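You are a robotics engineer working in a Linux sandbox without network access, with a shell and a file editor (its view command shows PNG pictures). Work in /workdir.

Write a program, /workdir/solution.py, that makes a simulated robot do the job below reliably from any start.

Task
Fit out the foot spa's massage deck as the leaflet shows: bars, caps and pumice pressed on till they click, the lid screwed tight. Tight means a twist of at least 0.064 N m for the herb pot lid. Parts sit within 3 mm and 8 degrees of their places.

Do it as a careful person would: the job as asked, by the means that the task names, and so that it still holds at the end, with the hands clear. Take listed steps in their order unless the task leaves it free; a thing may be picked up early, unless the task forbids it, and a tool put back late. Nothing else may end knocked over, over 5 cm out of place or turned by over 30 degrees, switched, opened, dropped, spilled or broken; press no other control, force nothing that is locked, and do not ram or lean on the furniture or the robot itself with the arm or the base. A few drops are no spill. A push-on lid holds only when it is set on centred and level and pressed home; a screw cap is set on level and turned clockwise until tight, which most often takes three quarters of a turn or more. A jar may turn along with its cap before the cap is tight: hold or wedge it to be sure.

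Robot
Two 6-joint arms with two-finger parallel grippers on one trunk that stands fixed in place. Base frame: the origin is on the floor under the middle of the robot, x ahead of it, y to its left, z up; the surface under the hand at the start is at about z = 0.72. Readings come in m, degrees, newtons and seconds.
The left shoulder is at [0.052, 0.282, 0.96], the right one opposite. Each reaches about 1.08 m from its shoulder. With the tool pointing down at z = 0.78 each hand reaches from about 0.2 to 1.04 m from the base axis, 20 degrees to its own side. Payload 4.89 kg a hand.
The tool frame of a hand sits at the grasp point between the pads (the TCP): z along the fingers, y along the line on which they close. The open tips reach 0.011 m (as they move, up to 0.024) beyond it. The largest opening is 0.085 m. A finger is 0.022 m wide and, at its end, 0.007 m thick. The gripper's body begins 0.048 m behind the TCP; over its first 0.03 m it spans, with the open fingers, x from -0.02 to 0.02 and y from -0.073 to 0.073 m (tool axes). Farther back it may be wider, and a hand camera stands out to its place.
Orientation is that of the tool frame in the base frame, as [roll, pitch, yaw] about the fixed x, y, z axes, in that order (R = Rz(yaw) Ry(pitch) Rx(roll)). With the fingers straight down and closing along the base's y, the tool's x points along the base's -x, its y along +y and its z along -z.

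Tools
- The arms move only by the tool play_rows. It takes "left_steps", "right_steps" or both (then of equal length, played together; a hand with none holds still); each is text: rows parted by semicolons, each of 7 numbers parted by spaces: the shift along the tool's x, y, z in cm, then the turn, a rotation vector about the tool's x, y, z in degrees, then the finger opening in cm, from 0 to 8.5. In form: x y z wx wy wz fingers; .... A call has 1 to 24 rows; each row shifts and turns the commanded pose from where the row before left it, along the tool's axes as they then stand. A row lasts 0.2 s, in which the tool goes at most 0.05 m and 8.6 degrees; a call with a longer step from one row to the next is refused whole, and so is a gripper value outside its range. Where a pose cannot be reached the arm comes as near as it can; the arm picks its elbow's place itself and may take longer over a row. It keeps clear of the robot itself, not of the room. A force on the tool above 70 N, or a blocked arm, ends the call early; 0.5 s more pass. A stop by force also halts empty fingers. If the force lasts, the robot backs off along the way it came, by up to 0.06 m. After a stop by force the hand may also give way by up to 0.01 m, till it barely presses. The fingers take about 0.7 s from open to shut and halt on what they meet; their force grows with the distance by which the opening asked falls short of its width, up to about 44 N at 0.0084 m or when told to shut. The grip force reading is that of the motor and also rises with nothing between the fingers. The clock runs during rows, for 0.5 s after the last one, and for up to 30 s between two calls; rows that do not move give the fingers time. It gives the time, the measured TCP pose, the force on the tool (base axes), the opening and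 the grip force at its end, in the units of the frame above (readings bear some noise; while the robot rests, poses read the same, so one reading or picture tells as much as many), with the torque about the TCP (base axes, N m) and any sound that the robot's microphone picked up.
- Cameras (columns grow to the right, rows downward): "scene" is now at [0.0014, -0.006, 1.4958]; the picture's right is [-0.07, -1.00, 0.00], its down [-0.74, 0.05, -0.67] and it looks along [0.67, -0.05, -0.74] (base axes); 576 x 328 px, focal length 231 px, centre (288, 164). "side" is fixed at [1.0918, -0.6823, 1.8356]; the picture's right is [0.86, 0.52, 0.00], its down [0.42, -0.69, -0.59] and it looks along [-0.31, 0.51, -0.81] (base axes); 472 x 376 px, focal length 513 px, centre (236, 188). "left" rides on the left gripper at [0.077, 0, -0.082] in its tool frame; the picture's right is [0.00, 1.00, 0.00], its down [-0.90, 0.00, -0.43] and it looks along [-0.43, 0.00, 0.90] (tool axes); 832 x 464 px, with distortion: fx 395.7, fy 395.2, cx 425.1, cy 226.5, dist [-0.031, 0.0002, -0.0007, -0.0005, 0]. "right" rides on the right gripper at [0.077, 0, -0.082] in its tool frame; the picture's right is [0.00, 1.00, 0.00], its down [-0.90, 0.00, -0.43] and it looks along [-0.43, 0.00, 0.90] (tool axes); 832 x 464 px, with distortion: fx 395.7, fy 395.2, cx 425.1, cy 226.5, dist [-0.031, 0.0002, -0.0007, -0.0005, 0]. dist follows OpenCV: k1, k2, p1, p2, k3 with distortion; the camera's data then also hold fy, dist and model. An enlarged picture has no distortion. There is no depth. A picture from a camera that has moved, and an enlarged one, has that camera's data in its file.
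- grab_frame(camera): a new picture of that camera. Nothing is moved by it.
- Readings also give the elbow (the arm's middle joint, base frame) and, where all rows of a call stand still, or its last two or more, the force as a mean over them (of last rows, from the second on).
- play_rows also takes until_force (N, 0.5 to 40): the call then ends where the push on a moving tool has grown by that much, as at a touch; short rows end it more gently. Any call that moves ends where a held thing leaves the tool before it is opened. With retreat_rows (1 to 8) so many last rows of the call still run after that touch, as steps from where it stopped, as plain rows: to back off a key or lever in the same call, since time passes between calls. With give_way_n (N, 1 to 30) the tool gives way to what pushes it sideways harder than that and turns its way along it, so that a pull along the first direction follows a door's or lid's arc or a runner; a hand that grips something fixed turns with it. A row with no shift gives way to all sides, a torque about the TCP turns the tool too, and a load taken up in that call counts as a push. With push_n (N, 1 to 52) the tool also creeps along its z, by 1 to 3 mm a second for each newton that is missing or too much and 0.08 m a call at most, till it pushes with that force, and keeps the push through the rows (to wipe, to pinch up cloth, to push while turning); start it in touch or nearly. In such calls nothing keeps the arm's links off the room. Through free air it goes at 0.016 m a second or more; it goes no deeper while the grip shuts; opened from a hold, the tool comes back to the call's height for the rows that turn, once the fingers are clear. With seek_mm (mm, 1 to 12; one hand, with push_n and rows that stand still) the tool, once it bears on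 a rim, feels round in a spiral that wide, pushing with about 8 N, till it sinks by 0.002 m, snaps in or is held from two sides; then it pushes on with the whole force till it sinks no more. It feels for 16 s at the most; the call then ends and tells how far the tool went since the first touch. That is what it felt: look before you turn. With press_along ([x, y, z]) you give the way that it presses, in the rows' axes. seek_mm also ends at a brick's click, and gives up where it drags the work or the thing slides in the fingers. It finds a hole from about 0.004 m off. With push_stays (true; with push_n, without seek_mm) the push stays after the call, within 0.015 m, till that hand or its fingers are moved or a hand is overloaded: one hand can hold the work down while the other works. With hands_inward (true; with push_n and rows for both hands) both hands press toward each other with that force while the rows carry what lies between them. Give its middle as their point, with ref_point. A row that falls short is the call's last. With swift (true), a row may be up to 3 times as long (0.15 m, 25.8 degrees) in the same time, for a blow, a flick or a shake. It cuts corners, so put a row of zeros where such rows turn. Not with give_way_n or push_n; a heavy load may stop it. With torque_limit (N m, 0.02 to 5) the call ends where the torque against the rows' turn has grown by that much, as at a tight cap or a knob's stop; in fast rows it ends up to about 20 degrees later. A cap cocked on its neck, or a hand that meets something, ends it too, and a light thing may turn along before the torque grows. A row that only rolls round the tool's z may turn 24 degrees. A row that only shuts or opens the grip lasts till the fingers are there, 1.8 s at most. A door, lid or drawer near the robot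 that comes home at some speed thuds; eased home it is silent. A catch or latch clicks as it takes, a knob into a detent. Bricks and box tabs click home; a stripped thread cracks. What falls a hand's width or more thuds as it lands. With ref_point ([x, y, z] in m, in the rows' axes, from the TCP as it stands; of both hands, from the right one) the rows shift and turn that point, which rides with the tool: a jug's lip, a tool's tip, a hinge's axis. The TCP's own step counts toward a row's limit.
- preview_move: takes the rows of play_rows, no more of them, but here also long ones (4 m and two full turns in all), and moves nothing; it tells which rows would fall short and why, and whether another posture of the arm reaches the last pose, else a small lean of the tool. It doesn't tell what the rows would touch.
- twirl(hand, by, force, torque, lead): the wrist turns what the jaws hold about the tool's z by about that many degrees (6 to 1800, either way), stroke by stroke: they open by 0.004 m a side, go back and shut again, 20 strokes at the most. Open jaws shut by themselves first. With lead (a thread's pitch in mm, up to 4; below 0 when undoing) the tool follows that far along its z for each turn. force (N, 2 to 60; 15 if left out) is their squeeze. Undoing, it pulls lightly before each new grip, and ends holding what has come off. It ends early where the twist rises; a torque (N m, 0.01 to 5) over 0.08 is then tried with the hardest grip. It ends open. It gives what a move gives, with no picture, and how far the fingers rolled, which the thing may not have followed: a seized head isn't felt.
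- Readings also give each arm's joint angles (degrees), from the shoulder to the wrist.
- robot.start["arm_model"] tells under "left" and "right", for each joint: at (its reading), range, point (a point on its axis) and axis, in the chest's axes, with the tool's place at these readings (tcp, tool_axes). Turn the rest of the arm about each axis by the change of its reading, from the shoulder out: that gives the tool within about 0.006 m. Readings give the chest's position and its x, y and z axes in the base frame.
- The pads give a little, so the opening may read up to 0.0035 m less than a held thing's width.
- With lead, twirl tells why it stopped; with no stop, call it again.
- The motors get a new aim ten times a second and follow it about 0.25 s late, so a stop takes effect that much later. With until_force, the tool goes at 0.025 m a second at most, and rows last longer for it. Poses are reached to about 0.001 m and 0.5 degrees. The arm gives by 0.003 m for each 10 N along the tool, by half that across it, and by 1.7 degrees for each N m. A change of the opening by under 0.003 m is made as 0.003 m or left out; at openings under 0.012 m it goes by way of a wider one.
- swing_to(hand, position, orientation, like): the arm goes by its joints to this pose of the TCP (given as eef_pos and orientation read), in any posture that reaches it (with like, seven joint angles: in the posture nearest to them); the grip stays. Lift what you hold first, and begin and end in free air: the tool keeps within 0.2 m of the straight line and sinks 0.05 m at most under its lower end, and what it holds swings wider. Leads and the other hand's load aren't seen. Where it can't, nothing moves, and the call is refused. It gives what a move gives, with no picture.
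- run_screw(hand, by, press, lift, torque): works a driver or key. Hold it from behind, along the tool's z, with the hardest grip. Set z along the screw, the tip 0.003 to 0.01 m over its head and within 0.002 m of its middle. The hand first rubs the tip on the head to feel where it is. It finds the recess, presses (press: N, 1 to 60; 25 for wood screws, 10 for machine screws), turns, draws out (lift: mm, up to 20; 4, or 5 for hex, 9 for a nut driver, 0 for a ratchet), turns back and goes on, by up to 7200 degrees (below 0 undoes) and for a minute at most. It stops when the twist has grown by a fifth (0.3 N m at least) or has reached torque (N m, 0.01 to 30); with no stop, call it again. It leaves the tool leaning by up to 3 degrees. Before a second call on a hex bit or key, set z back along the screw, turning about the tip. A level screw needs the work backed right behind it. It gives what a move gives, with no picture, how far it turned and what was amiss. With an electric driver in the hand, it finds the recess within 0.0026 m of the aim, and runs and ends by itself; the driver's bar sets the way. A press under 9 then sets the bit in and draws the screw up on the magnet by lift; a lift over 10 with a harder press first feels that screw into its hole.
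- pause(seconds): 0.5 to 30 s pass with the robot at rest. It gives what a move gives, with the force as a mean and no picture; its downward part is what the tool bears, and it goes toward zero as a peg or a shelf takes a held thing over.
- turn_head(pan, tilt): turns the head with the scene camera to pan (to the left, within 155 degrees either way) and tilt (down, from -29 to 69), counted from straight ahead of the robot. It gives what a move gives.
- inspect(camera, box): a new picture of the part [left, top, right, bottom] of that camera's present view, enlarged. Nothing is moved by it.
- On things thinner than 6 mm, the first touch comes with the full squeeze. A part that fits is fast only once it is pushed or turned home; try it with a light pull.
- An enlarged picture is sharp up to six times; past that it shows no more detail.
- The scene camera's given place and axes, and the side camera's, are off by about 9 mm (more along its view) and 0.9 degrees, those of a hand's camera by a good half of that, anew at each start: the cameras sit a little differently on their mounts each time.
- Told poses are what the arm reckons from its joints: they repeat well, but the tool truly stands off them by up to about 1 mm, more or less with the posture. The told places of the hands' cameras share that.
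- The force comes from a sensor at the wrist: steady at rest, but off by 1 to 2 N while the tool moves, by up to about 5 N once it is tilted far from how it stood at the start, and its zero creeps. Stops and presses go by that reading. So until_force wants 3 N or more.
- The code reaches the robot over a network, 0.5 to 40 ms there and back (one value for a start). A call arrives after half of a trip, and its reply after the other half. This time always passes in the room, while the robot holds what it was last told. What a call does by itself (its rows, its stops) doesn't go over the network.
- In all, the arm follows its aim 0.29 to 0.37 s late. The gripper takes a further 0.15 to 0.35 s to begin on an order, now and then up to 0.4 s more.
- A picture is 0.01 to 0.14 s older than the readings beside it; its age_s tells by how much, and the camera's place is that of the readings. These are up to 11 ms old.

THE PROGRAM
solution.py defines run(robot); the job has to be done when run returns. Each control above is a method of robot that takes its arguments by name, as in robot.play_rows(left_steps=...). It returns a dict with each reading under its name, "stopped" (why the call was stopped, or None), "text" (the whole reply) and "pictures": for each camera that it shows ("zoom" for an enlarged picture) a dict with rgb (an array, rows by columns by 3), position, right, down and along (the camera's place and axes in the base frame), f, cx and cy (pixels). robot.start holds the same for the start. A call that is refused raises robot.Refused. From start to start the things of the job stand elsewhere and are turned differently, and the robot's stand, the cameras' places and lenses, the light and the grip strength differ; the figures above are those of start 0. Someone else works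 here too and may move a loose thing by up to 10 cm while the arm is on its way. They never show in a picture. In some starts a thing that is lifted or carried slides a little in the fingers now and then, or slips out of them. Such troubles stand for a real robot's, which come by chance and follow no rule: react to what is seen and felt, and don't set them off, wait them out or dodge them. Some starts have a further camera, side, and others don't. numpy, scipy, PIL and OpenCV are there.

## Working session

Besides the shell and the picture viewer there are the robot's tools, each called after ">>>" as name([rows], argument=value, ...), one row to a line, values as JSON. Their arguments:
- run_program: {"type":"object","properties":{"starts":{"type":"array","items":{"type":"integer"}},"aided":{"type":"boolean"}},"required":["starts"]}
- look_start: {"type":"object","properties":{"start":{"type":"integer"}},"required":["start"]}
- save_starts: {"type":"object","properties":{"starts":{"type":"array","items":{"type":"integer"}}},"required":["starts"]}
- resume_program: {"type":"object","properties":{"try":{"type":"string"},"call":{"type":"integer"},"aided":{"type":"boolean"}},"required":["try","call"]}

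Start 0 reads:
clock: 0.0
left_eef_pos: [0.5781, 0.2548, 1.0262]
left_orientation: [-180.0, 0.1, -179.9]
left_force: [0.0, 0.0, 0.0]
left_torque: [0.0, 0.0, 0.0]
left_width: 0.0852
left_gripper_force: 0.1
left_joint angles: [3.4, 7.0, 0.0, 99.9, 107.0, 90.0, 3.5]
left_elbow: [0.111, 0.4098, 1.3821]
right_eef_pos: [0.5238, -0.1995, 1.0267]
right_orientation: [180.0, 0.0, 180.0]
right_force: [0.0, 0.0, 0.0]
right_torque: [0.0, 0.0, 0.0]
right_width: 0.0852
right_gripper_force: 0.1
right_joint angles: [10.3, 2.9, 0.0, 104.3, 107.1, 90.0, 10.3]
right_elbow: [0.08, -0.4091, 1.3842]
chest position: [0.0, -0.0, 0.9601]
chest axes: [[1.0, 0.0, 0.0], [0.0, 1.0, 0.0], [0.0, 0.0, 1.0]]
head pan, tilt: [-3.9, 47.7]
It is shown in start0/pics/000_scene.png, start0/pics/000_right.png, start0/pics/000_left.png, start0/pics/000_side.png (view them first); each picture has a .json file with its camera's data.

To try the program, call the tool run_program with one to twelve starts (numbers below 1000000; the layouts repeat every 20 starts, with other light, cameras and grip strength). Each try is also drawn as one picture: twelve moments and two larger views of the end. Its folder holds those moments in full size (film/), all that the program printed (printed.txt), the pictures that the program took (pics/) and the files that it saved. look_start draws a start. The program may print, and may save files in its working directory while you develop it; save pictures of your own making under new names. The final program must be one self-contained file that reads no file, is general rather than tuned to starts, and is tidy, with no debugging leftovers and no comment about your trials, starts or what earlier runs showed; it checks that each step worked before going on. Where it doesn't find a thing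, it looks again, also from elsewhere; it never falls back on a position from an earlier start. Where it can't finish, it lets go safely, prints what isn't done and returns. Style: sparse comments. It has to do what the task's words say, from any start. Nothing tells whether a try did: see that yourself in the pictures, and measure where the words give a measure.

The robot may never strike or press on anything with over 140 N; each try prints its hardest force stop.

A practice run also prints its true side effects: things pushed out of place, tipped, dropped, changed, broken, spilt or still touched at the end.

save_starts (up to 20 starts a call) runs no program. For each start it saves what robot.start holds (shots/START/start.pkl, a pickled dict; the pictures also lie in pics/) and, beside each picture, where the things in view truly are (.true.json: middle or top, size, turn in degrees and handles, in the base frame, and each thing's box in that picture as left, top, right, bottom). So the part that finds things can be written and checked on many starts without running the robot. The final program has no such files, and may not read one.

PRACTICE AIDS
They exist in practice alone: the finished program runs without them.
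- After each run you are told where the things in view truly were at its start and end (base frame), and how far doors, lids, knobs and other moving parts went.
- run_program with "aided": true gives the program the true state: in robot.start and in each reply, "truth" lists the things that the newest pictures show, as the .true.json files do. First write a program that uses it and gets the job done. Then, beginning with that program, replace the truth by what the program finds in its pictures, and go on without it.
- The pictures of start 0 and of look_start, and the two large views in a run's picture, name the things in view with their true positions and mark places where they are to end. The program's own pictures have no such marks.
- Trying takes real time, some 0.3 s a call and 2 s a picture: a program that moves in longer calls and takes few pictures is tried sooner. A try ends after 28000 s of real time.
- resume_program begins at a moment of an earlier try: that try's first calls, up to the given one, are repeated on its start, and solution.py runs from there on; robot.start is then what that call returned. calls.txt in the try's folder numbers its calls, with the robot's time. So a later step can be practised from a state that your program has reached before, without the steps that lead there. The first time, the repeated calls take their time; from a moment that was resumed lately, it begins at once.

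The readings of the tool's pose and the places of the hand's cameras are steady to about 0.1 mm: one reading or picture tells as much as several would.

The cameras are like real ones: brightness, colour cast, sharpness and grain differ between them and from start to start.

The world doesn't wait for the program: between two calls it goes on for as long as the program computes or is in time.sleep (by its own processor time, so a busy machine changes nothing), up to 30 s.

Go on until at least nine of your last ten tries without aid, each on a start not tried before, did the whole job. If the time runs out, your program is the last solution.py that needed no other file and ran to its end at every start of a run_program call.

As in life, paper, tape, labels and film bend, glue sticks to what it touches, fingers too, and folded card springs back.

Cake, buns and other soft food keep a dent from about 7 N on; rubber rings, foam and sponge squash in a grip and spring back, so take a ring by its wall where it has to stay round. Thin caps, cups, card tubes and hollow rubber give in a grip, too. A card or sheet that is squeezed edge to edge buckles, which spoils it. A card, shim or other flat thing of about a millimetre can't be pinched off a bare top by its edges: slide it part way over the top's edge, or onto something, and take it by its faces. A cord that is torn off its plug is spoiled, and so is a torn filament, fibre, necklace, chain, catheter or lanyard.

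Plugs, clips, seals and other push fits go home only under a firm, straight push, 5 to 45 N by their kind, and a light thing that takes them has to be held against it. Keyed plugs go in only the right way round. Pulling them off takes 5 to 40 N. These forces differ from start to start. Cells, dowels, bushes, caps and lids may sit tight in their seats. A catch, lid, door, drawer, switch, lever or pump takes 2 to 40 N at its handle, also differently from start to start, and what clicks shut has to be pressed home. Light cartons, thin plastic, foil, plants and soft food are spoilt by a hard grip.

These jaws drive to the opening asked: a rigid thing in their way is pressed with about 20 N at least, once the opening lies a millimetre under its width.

```bash
cd /workdir; ls -laR . | head -50; cat start0/pics/*.json; nproc; free -g; python3 --version
```

```text
.:
total 16
drwxr-xr-x  4 agent agent 4096 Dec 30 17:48 .
drwxr-xr-x 22 root  root  4096 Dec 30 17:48 ..
drwxr-xr-x  2 agent agent 4096 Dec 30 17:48 pics
drwxr-xr-x  3 agent agent 4096 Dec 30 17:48 start0

./pics:
total 8
drwxr-xr-x 2 agent agent 4096 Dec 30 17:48 .
drwxr-xr-x 4 agent agent 4096 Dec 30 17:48 ..

./start0:
total 12
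drwxr-xr-x 3 agent agent 4096 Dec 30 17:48 .
drwxr-xr-x 4 agent agent 4096 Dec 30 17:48 ..
drwxr-xr-x 2 agent agent 4096 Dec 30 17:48 pics

./start0/pics:
total 1640
drwxr-xr-x 2 agent agent   4096 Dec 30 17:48 .
drwxr-xr-x 3 agent agent   4096 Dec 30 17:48 ..
-rw-r--r-- 1 agent agent    271 Jan  1  1970 000_left.json
-rw-r--r-- 1 agent agent 439281 Jan  1  1970 000_left.png
-rw-r--r-- 1 agent agent    275 Jan  1  1970 000_right.json
-rw-r--r-- 1 agent agent 597091 Jan  1  1970 000_right.png
-rw-r--r-- 1 agent agent    199 Jan  1  1970 000_scene.json
-rw-r--r-- 1 agent agent 327141 Jan  1  1970 000_scene.png
-rw-r--r-- 1 agent agent    195 Jan  1  1970 000_side.json
-rw-r--r-- 1 agent agent 282880 Jan  1  1970 000_side.png
{"position": [0.5008, 0.2543, 1.1077], "right": [0.0, 1.0, 0.0006], "down": [0.9021, -0.0003, 0.4315], "along": [0.4315, 0.0005, -0.9021], "f": 395.7, "cx": 425.1, "cy": 226.5, "fy": 395.2, "dist": [-0.031, 0.0002, -0.0007, -0.0005, 0], "model": "radial", "age_s": 0.127}{"position": [0.4469, -0.1997, 1.108], "right": [0.0006, 1.0, 0.0001], "down": [0.9027, -0.0006, 0.4302], "along": [0.4302, -0.0002, -0.9027], "f": 395.7, "cx": 425.1, "cy": 226.5, "fy": 395.2, "dist": [-0.031, 0.0002, -0.0007, -0.0005, 0], "model": "radial", "age_s": 0.095}{"position": [0.0014, -0.006, 1.4958], "right": [-0.0685, -0.9976, 0.0], "down": [-0.7378, 0.0507, -0.6731], "along": [0.6715, -0.0461, -0.7395], "f": 231.4, "cx": 288.0, "cy": 164.0, "age_s": 0.126}{"position": [1.0918, -0.6823, 1.8356], "right": [0.8563, 0.5165, 0.0], "down": [0.4163, -0.69, -0.5921], "along": [-0.3058, 0.507, -0.8059], "f": 513.4, "cx": 236.0, "cy": 188.0, "age_s": 0.115}2
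               total        used        free      shared  buff/cache   available
Mem:               3           0           3           0           0           3
Swap:              0           0           0
Python 3.13.15
```

View /workdir/start0/pics/000_scene.png

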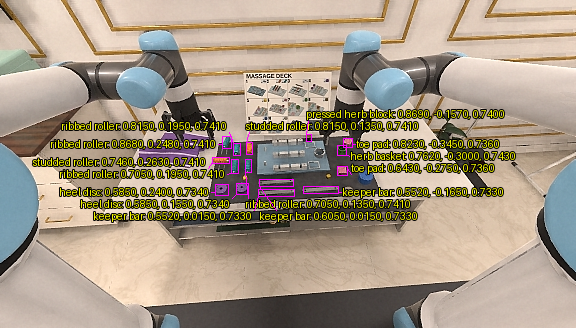

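View /workdir/start0/pics/000_right.png

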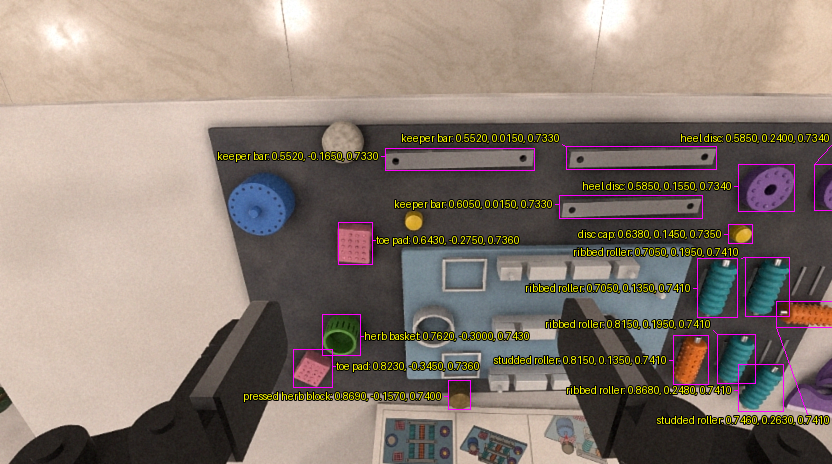

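View /workdir/start0/pics/000_left.png

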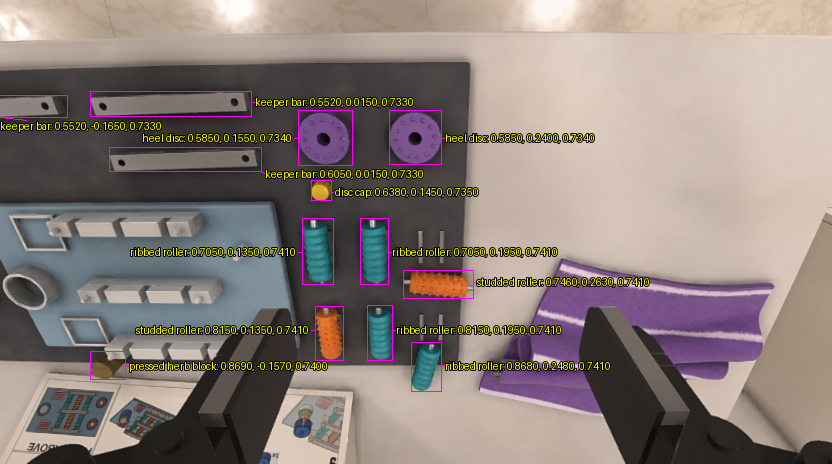

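View /workdir/start0/pics/000_side.png

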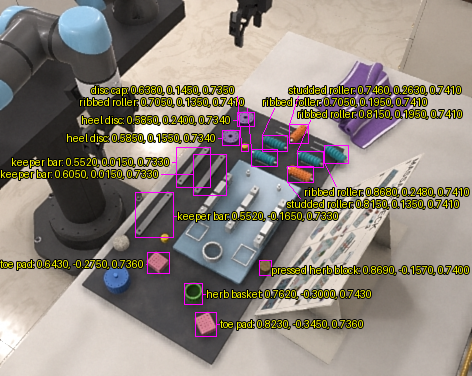

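>>> save_starts(starts=[0,1,2,3,4,5,6,7,8,9])

```text
shots/0: start.pkl, pics/000_scene.true.json, pics/000_right.true.json, pics/000_left.true.json, pics/000_side.true.json
shots/1: start.pkl, pics/000_scene.true.json, pics/000_right.true.json, pics/000_left.true.json, pics/000_side.true.json
shots/2: start.pkl, pics/000_scene.true.json, pics/000_right.true.json, pics/000_left.true.json, pics/000_side.true.json
shots/3: start.pkl, pics/000_scene.true.json, pics/000_right.true.json, pics/000_left.true.json, pics/000_side.true.json
shots/4: start.pkl, pics/000_scene.true.json, pics/000_right.true.json, pics/000_left.true.json, pics/000_side.true.json
shots/5: start.pkl, pics/000_scene.true.json, pics/000_right.true.json, pics/000_left.true.json, pics/000_side.true.json
shots/6: start.pkl, pics/000_scene.true.json, pics/000_right.true.json, pics/000_left.true.json, pics/000_side.true.json
shots/7: start.pkl, pics/000_scene.true.json, pics/000_right.true.json, pics/000_left.true.json, pics/000_side.true.json
shots/8: start.pkl, pics/000_scene.true.json, pics/000_right.true.json, pics/000_left.true.json, pics/000_side.true.json
shots/9: start.pkl, pics/000_scene.true.json, pics/000_right.true.json, pics/000_left.true.json, pics/000_side.true.json
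```

```bash
cd /workdir; ls shots/0 shots/0/pics; cat shots/0/pics/000_scene.true.json; echo; python3 -c "
import pickle
d=pickle.load(open('shots/0/start.pkl','rb'))
for k,v in d.items():
    if k=='pictures':
        for c,p in v.items(): print(c,{a:(b.shape if a=='rgb' else b) for a,b in p.items()})
    else: print(k,':',v)
"
```

```text
shots/0:
pics
start.pkl

shots/0/pics:
000_left.json
000_left.png
000_left.true.json
000_right.json
000_right.png
000_right.true.json
000_scene.json
000_scene.png
000_scene.true.json
000_side.json
000_side.png
000_side.true.json
{"time_s": 0.0, "things": [{"name": "ribbed roller", "centre": [0.868, 0.248, 0.741], "size": [0.026, 0.077, 0.026], "yaw": -102.0, "tilt": 0, "foot_top_z": [0.728, 0.753], "box": [222, 136, 231, 148]}, {"name": "studded roller", "centre": [0.815, 0.135, 0.741], "size": [0.026, 0.077, 0.026], "yaw": -90.0, "tilt": 0, "foot_top_z": [0.728, 0.753], "box": [246, 142, 252, 154]}, {"name": "ribbed roller", "centre": [0.815, 0.195, 0.741], "size": [0.026, 0.077, 0.026], "yaw": -90.0, "tilt": 0, "foot_top_z": [0.728, 0.753], "box": [233, 143, 240, 155]}, {"name": "ribbed roller", "centre": [0.705, 0.195, 0.741], "size": [0.026, 0.077, 0.026], "yaw": -90.0, "tilt": 0, "foot_top_z": [0.728, 0.753], "box": [231, 159, 238, 173]}, {"name": "studded roller", "centre": [0.746, 0.263, 0.741], "size": [0.026, 0.077, 0.026], "yaw": 173.0, "tilt": 0, "foot_top_z": [0.728, 0.753], "box": [212, 157, 229, 163]}, {"name": "ribbed roller", "centre": [0.705, 0.135, 0.741], "size": [0.026, 0.077, 0.026], "yaw": -90.0, "tilt": 0, "foot_top_z": [0.728, 0.753], "box": [245, 159, 251, 172]}, {"name": "heel disc", "centre": [0.585, 0.24, 0.734], "size": [0.048, 0.048, 0.013], "yaw": -83.0, "tilt": 0, "foot_top_z": [0.728, 0.741], "box":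 [215, 184, 228, 195]}, {"name": "toe pad", "centre": [0.643, -0.275, 0.736], "size": [0.04, 0.034, 0.017], "yaw": 174.0, "tilt": 0, "foot_top_z": [0.728, 0.745], "box": [337, 166, 347, 175]}, {"name": "heel disc", "centre": [0.585, 0.155, 0.734], "size": [0.048, 0.048, 0.013], "yaw": -89.0, "tilt": 0, "foot_top_z": [0.728, 0.741], "box": [236, 183, 248, 194]}, {"name": "toe pad", "centre": [0.823, -0.345, 0.736], "size": [0.04, 0.034, 0.017], "yaw": -32.0, "tilt": 0, "foot_top_z": [0.728, 0.745], "box": [343, 138, 352, 147]}, {"name": "herb basket", "centre": [0.762, -0.3, 0.743], "size": [0.039, 0.039, 0.03], "yaw": -83.0, "tilt": 0, "foot_top_z": [0.728, 0.758], "box": [337, 145, 346, 155]}, {"name": "pressed herb block", "centre": [0.869, -0.157, 0.74], "size": [0.028, 0.028, 0.024], "yaw": -87.0, "tilt": 0, "foot_top_z": [0.728, 0.752], "box": [306, 134, 311, 141]}, {"name": "keeper bar", "centre": [0.605, 0.015, 0.733], "size": [0.144, 0.016, 0.01], "yaw": -89.0, "tilt": 0, "foot_top_z": [0.728, 0.738], "box": [259, 179, 293, 186]}, {"name": "keeper bar", "centre": [0.552, 0.015, 0.733], "size": [0.144, 0.016, 0.01], "yaw": -89.0, "tilt": 0, "foot_top_z": [0.728, 0.738], "box": [258, 189, 294, 196]}, {"name": "keeper bar", "centre": [0.552, -0.165, 0.733], "size": [0.144, 0.016, 0.01], "yaw": -89.0, "tilt": 0, "foot_top_z": [0.728, 0.738], "box": [303, 186, 338, 193]}, {"name": "disc cap", "centre": [0.638, 0.145, 0.735], "size": [0.018, 0.018, 0.014], "yaw": -136.0, "tilt": 0, "foot_top_z": [0.728, 0.742]}]}
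stopped : None
text : clock: 0.0
left_eef_pos: [0.5781, 0.2548, 1.0262]
left_orientation: [-180.0, 0.1, -179.9]
left_force: [0.0, 0.0, 0.0]
left_torque: [0.0, 0.0, 0.0]
left_width: 0.0852
left_gripper_force: 0.1
left_joint angles: [3.4, 7.0, 0.0, 99.9, 107.0, 90.0, 3.5]
left_elbow: [0.111, 0.4098, 1.3821]
right_eef_pos: [0.5238, -0.1995, 1.0267]
right_orientation: [180.0, 0.0, 180.0]
right_force: [0.0, 0.0, 0.0]
right_torque: [0.0, 0.0, 0.0]
right_width: 0.0852
right_gripper_force: 0.1
right_joint angles: [10.3, 2.9, 0.0, 104.3, 107.1, 90.0, 10.3]
right_elbow: [0.08, -0.4091, 1.3842]
chest position: [0.0, -0.0, 0.9601]
chest axes: [[1.0, 0.0, 0.0], [0.0, 1.0, 0.0], [0.0, 0.0, 1.0]]
head pan, tilt: [-3.9, 47.7]
clock : 0.0
left_eef_pos : [0.5781, 0.2548, 1.0262]
left_orientation : [-180.0, 0.1, -179.9]
left_force : [0.0, 0.0, 0.0]
left_torque : [0.0, 0.0, 0.0]
left_width : 0.0852
left_gripper_force : 0.1
left_joint angles : [3.4, 7.0, 0.0, 99.9, 107.0, 90.0, 3.5]
left_elbow : [0.111, 0.4098, 1.3821]
right_eef_pos : [0.5238, -0.1995, 1.0267]
right_orientation : [180.0, 0.0, 180.0]
right_force : [0.0, 0.0, 0.0]
right_torque : [0.0, 0.0, 0.0]
right_width : 0.0852
right_gripper_force : 0.1
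right_joint angles : [10.3, 2.9, 0.0, 104.3, 107.1, 90.0, 10.3]
right_elbow : [0.08, -0.4091, 1.3842]
chest position : [0.0, -0.0, 0.9601]
chest axes : [[1.0, 0.0, 0.0], [0.0, 1.0, 0.0], [0.0, 0.0, 1.0]]
head pan, tilt : [-3.9, 47.7]
scene {'position': array([ 1.4000e-03, -6.0000e-03,  1.4958e+00]), 'right': array([-0.0685, -0.9976,  0.    ]), 'down': array([-0.7378,  0.0507, -0.6731]), 'along': array([ 0.6715, -0.0461, -0.7395]), 'f': 231.4, 'cx': 288.0, 'cy': 164.0, 'age_s': 0.126, 'rgb': (328, 576, 3)}
right {'position': array([ 0.4469, -0.1997,  1.108 ]), 'right': array([6.e-04, 1.e+00, 1.e-04]), 'down': array([ 9.027e-01, -6.000e-04,  4.302e-01]), 'along': array([ 4.302e-01, -2.000e-04, -9.027e-01]), 'f': 395.7, 'cx': 425.1, 'cy': 226.5, 'fy': 395.2, 'dist': array([-0.031 ,  0.0002, -0.0007, -0.0005,  0.    ]), 'model': 'radial', 'age_s': 0.095, 'rgb': (464, 832, 3)}
left {'position': array([0.5008, 0.2543, 1.1077]), 'right': array([0.e+00, 1.e+00, 6.e-04]), 'down': array([ 9.021e-01, -3.000e-04,  4.315e-01]), 'along': array([ 4.315e-01,  5.000e-04, -9.021e-01]), 'f': 395.7, 'cx': 425.1, 'cy': 226.5, 'fy': 395.2, 'dist': array([-0.031 ,  0.0002, -0.0007, -0.0005,  0.    ]), 'model': 'radial', 'age_s': 0.127, 'rgb': (464, 832, 3)}
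side {'position': array([ 1.0918, -0.6823,  1.8356]), 'right': array([0.8563, 0.5165, 0.    ]), 'down': array([ 0.4163, -0.69  , -0.5921]), 'along': array([-0.3058,  0.507 , -0.8059]), 'f': 513.4, 'cx': 236.0, 'cy': 188.0, 'age_s': 0.115, 'rgb': (376, 472, 3)}
arm_model : {'left': {'at': [3.44, 6.98, 0.0, 99.92, 106.97, 90.03, 3.5], 'range': [[-170.0, 170.0], [-95.0, 112.0], [0.0, 0.0], [2.0, 164.0], [-66.0, 273.0], [-170.0, 170.0], [-175.0, 175.0]], 'point': [[0.06, 0.42, 0.0], [0.0517, 0.2822, 0.0], [0.0517, 0.2822, 0.0], [0.1111, 0.4099, 0.4219], [0.4855, 0.3874, 0.3079], [0.4779, 0.2606, 0.3079], [0.5779, 0.2546, 0.2081]], 'axis': [[0.0, 0.0, -1.0], [0.0601, 0.9982, 0.0], [0.0, 0.0, 0.0], [0.0601, 0.9982, 0.0], [-0.0601, -0.9982, 0.0], [0.9982, -0.0601, 0.0014], [-0.0014, -0.0004, 1.0]], 'slides': [False, False, False, False, False, False, False], 'tcp': [0.5781, 0.2547, 0.066], 'tool_axes': [[-1.0, -0.001, -0.0014], [-0.001, 1.0, 0.0004], [0.0014, 0.0004, -1.0]]}, 'right': {'at': [10.29, 2.88, 0.0, 104.29, 107.14, 90.01, 10.27], 'range': [[-170.0, 170.0], [-95.0, 112.0], [0.0, 0.0], [2.0, 164.0], [-66.0, 273.0], [-170.0, 170.0], [-175.0, 175.0]], 'point': [[0.06, -0.42, 0.0], [0.0354, -0.2842, 0.0], [0.0354, -0.2842, 0.0], [0.0797, -0.4093, 0.4245], [0.4483, -0.3424, 0.3088], [0.4256, -0.2175, 0.3088], [0.5239, -0.1996, 0.2087]], 'axis': [[0.0, 0.0, 1.0], [-0.1786, 0.9839, 0.0], [0.0, 0.0, 0.0], [-0.1786, 0.9839, 0.0], [0.1786, -0.9839, 0.0], [-0.9839, -0.1786, 0.0004], [-0.0003, -0.0002, -1.0]], 'slides': [False, False, False, False, False, False, False], 'tcp': [0.5239, -0.1996, 0.0667], 'tool_axes': [[-1.0, -0.0002, 0.0003], [-0.0002, 1.0, -0.0002], [-0.0003, -0.0002, -1.0]]}}
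```

>>> save_starts(starts=[10,11,12,13,14,15,16,17,18,19])

```text
shots/10: start.pkl, pics/000_scene.true.json, pics/000_right.true.json, pics/000_left.true.json, pics/000_side.true.json
shots/11: start.pkl, pics/000_scene.true.json, pics/000_right.true.json, pics/000_left.true.json, pics/000_side.true.json
shots/12: start.pkl, pics/000_scene.true.json, pics/000_right.true.json, pics/000_left.true.json, pics/000_side.true.json
shots/13: start.pkl, pics/000_scene.true.json, pics/000_right.true.json, pics/000_left.true.json, pics/000_side.true.json
shots/14: start.pkl, pics/000_scene.true.json, pics/000_right.true.json, pics/000_left.true.json, pics/000_side.true.json
shots/15: start.pkl, pics/000_scene.true.json, pics/000_right.true.json, pics/000_left.true.json, pics/000_side.true.json
shots/16: start.pkl, pics/000_scene.true.json, pics/000_right.true.json, pics/000_left.true.json, pics/000_side.true.json
shots/17: start.pkl, pics/000_scene.true.json, pics/000_right.true.json, pics/000_left.true.json, pics/000_side.true.json
shots/18: start.pkl, pics/000_scene.true.json, pics/000_right.true.json, pics/000_left.true.json, pics/000_side.true.json
shots/19: start.pkl, pics/000_scene.true.json, pics/000_right.true.json, pics/000_left.true.json, pics/000_side.true.json
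```

```bash
cd /workdir; python3 -c "
import pickle, cv2, numpy as np
for cam in ['scene','side','left','right']:
    ims=[]
    for s in range(20):
        d=pickle.load(open(f'shots/{s}/start.pkl','rb'))
        p=d['pictures'].get(cam)
        if s==0: sh=p['rgb'].shape
        im=p['rgb'] if p else np.zeros(sh,np.uint8)
        print(s,cam,im.shape, p and p['f'])
        im=cv2.resize(im,(sh[1],sh[0]))
        im=im.copy(); cv2.putText(im,str(s),(5,25),0,1,(255,0,0),2)
        ims.append(im)
    if cam in('left','right'): ims=[cv2.resize(i,None,fx=.6,fy=.6,interpolation=cv2.INTER_AREA) for i in ims]
    g=np.vstack([np.hstack(ims[i*4:i*4+4]) for i in range(5)])
    cv2.imwrite(f'pics/all_{cam}.png',g[...,::-1])
"
```

```text
0 scene (328, 576, 3) 231.4
1 scene (328, 576, 3) 206.3
2 scene (328, 576, 3) 212.9
3 scene (328, 576, 3) 246.2
4 scene (328, 576, 3) 213.8
5 scene (328, 576, 3) 253.1
6 scene (328, 576, 3) 272.9
7 scene (328, 576, 3) 221.7
8 scene (328, 576, 3) 237.0
9 scene (328, 576, 3) 237.9
10 scene (328, 576, 3) 253.9
11 scene (328, 576, 3) 251.4
12 scene (328, 576, 3) 214.2
13 scene (328, 576, 3) 261.7
14 scene (328, 576, 3) 224.4
15 scene (328, 576, 3) 223.2
16 scene (328, 576, 3) 223.1
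17 scene (328, 576, 3) 257.8
18 scene (328, 576, 3) 222.6
19 scene (328, 576, 3) 251.7
0 side (376, 472, 3) 513.4
1 side (376, 472, 3) 441.8
2 side (376, 472, 3) 419.9
3 side (376, 472, 3) 418.0
4 side (376, 472, 3) 367.1
5 side (376, 472, 3) 438.3
6 side (376, 472, 3) 488.1
7 side (376, 472, 3) 420.2
8 side (376, 472, 3) 410.2
9 side (376, 472, 3) 394.9
10 side (376, 472, 3) 516.5
11 side (376, 472, 3) 447.8
12 side (376, 472, 3) 455.8
13 side (376, 472, 3) 363.6
14 side (376, 472, 3) 439.2
15 side (376, 472, 3) 497.8
16 side (376, 472, 3) 432.1
17 side (376, 472, 3) 427.3
18 side (376, 472, 3) 516.5
19 side (376, 472, 3) 414.9
0 left (464, 832, 3) 395.7
1 left (464, 832, 3) 395.7
2 left (464, 832, 3) 395.7
3 left (464, 832, 3) 395.7
4 left (464, 832, 3) 395.7
5 left (464, 832, 3) 395.7
6 left (464, 832, 3) 395.7
7 left (464, 832, 3) 395.7
8 left (464, 832, 3) 395.7
9 left (464, 832, 3) 395.7
10 left (464, 832, 3) 395.7
11 left (464, 832, 3) 395.7
12 left (464, 832, 3) 395.7
13 left (464, 832, 3) 395.7
14 left (464, 832, 3) 395.7
15 left (464, 832, 3) 395.7
16 left (464, 832, 3) 395.7
17 left (464, 832, 3) 395.7
18 left (464, 832, 3) 395.7
19 left (464, 832, 3) 395.7
0 right (464, 832, 3) 395.7
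1 right (464, 832, 3) 395.7
2 right (464, 832, 3) 395.7
3 right (464, 832, 3) 395.7
4 right (464, 832, 3) 395.7
5 right (464, 832, 3) 395.7
6 right (464, 832, 3) 395.7
7 right (464, 832, 3) 395.7
8 right (464, 832, 3) 395.7
9 right (464, 832, 3) 395.7
10 right (464, 832, 3) 395.7
11 right (464, 832, 3) 395.7
12 right (464, 832, 3) 395.7
13 right (464, 832, 3) 395.7
14 right (464, 832, 3) 395.7
15 right (464, 832, 3) 395.7
16 right (464, 832, 3) 395.7
17 right (464, 832, 3) 395.7
18 right (464, 832, 3) 395.7
19 right (464, 832, 3) 395.7
```

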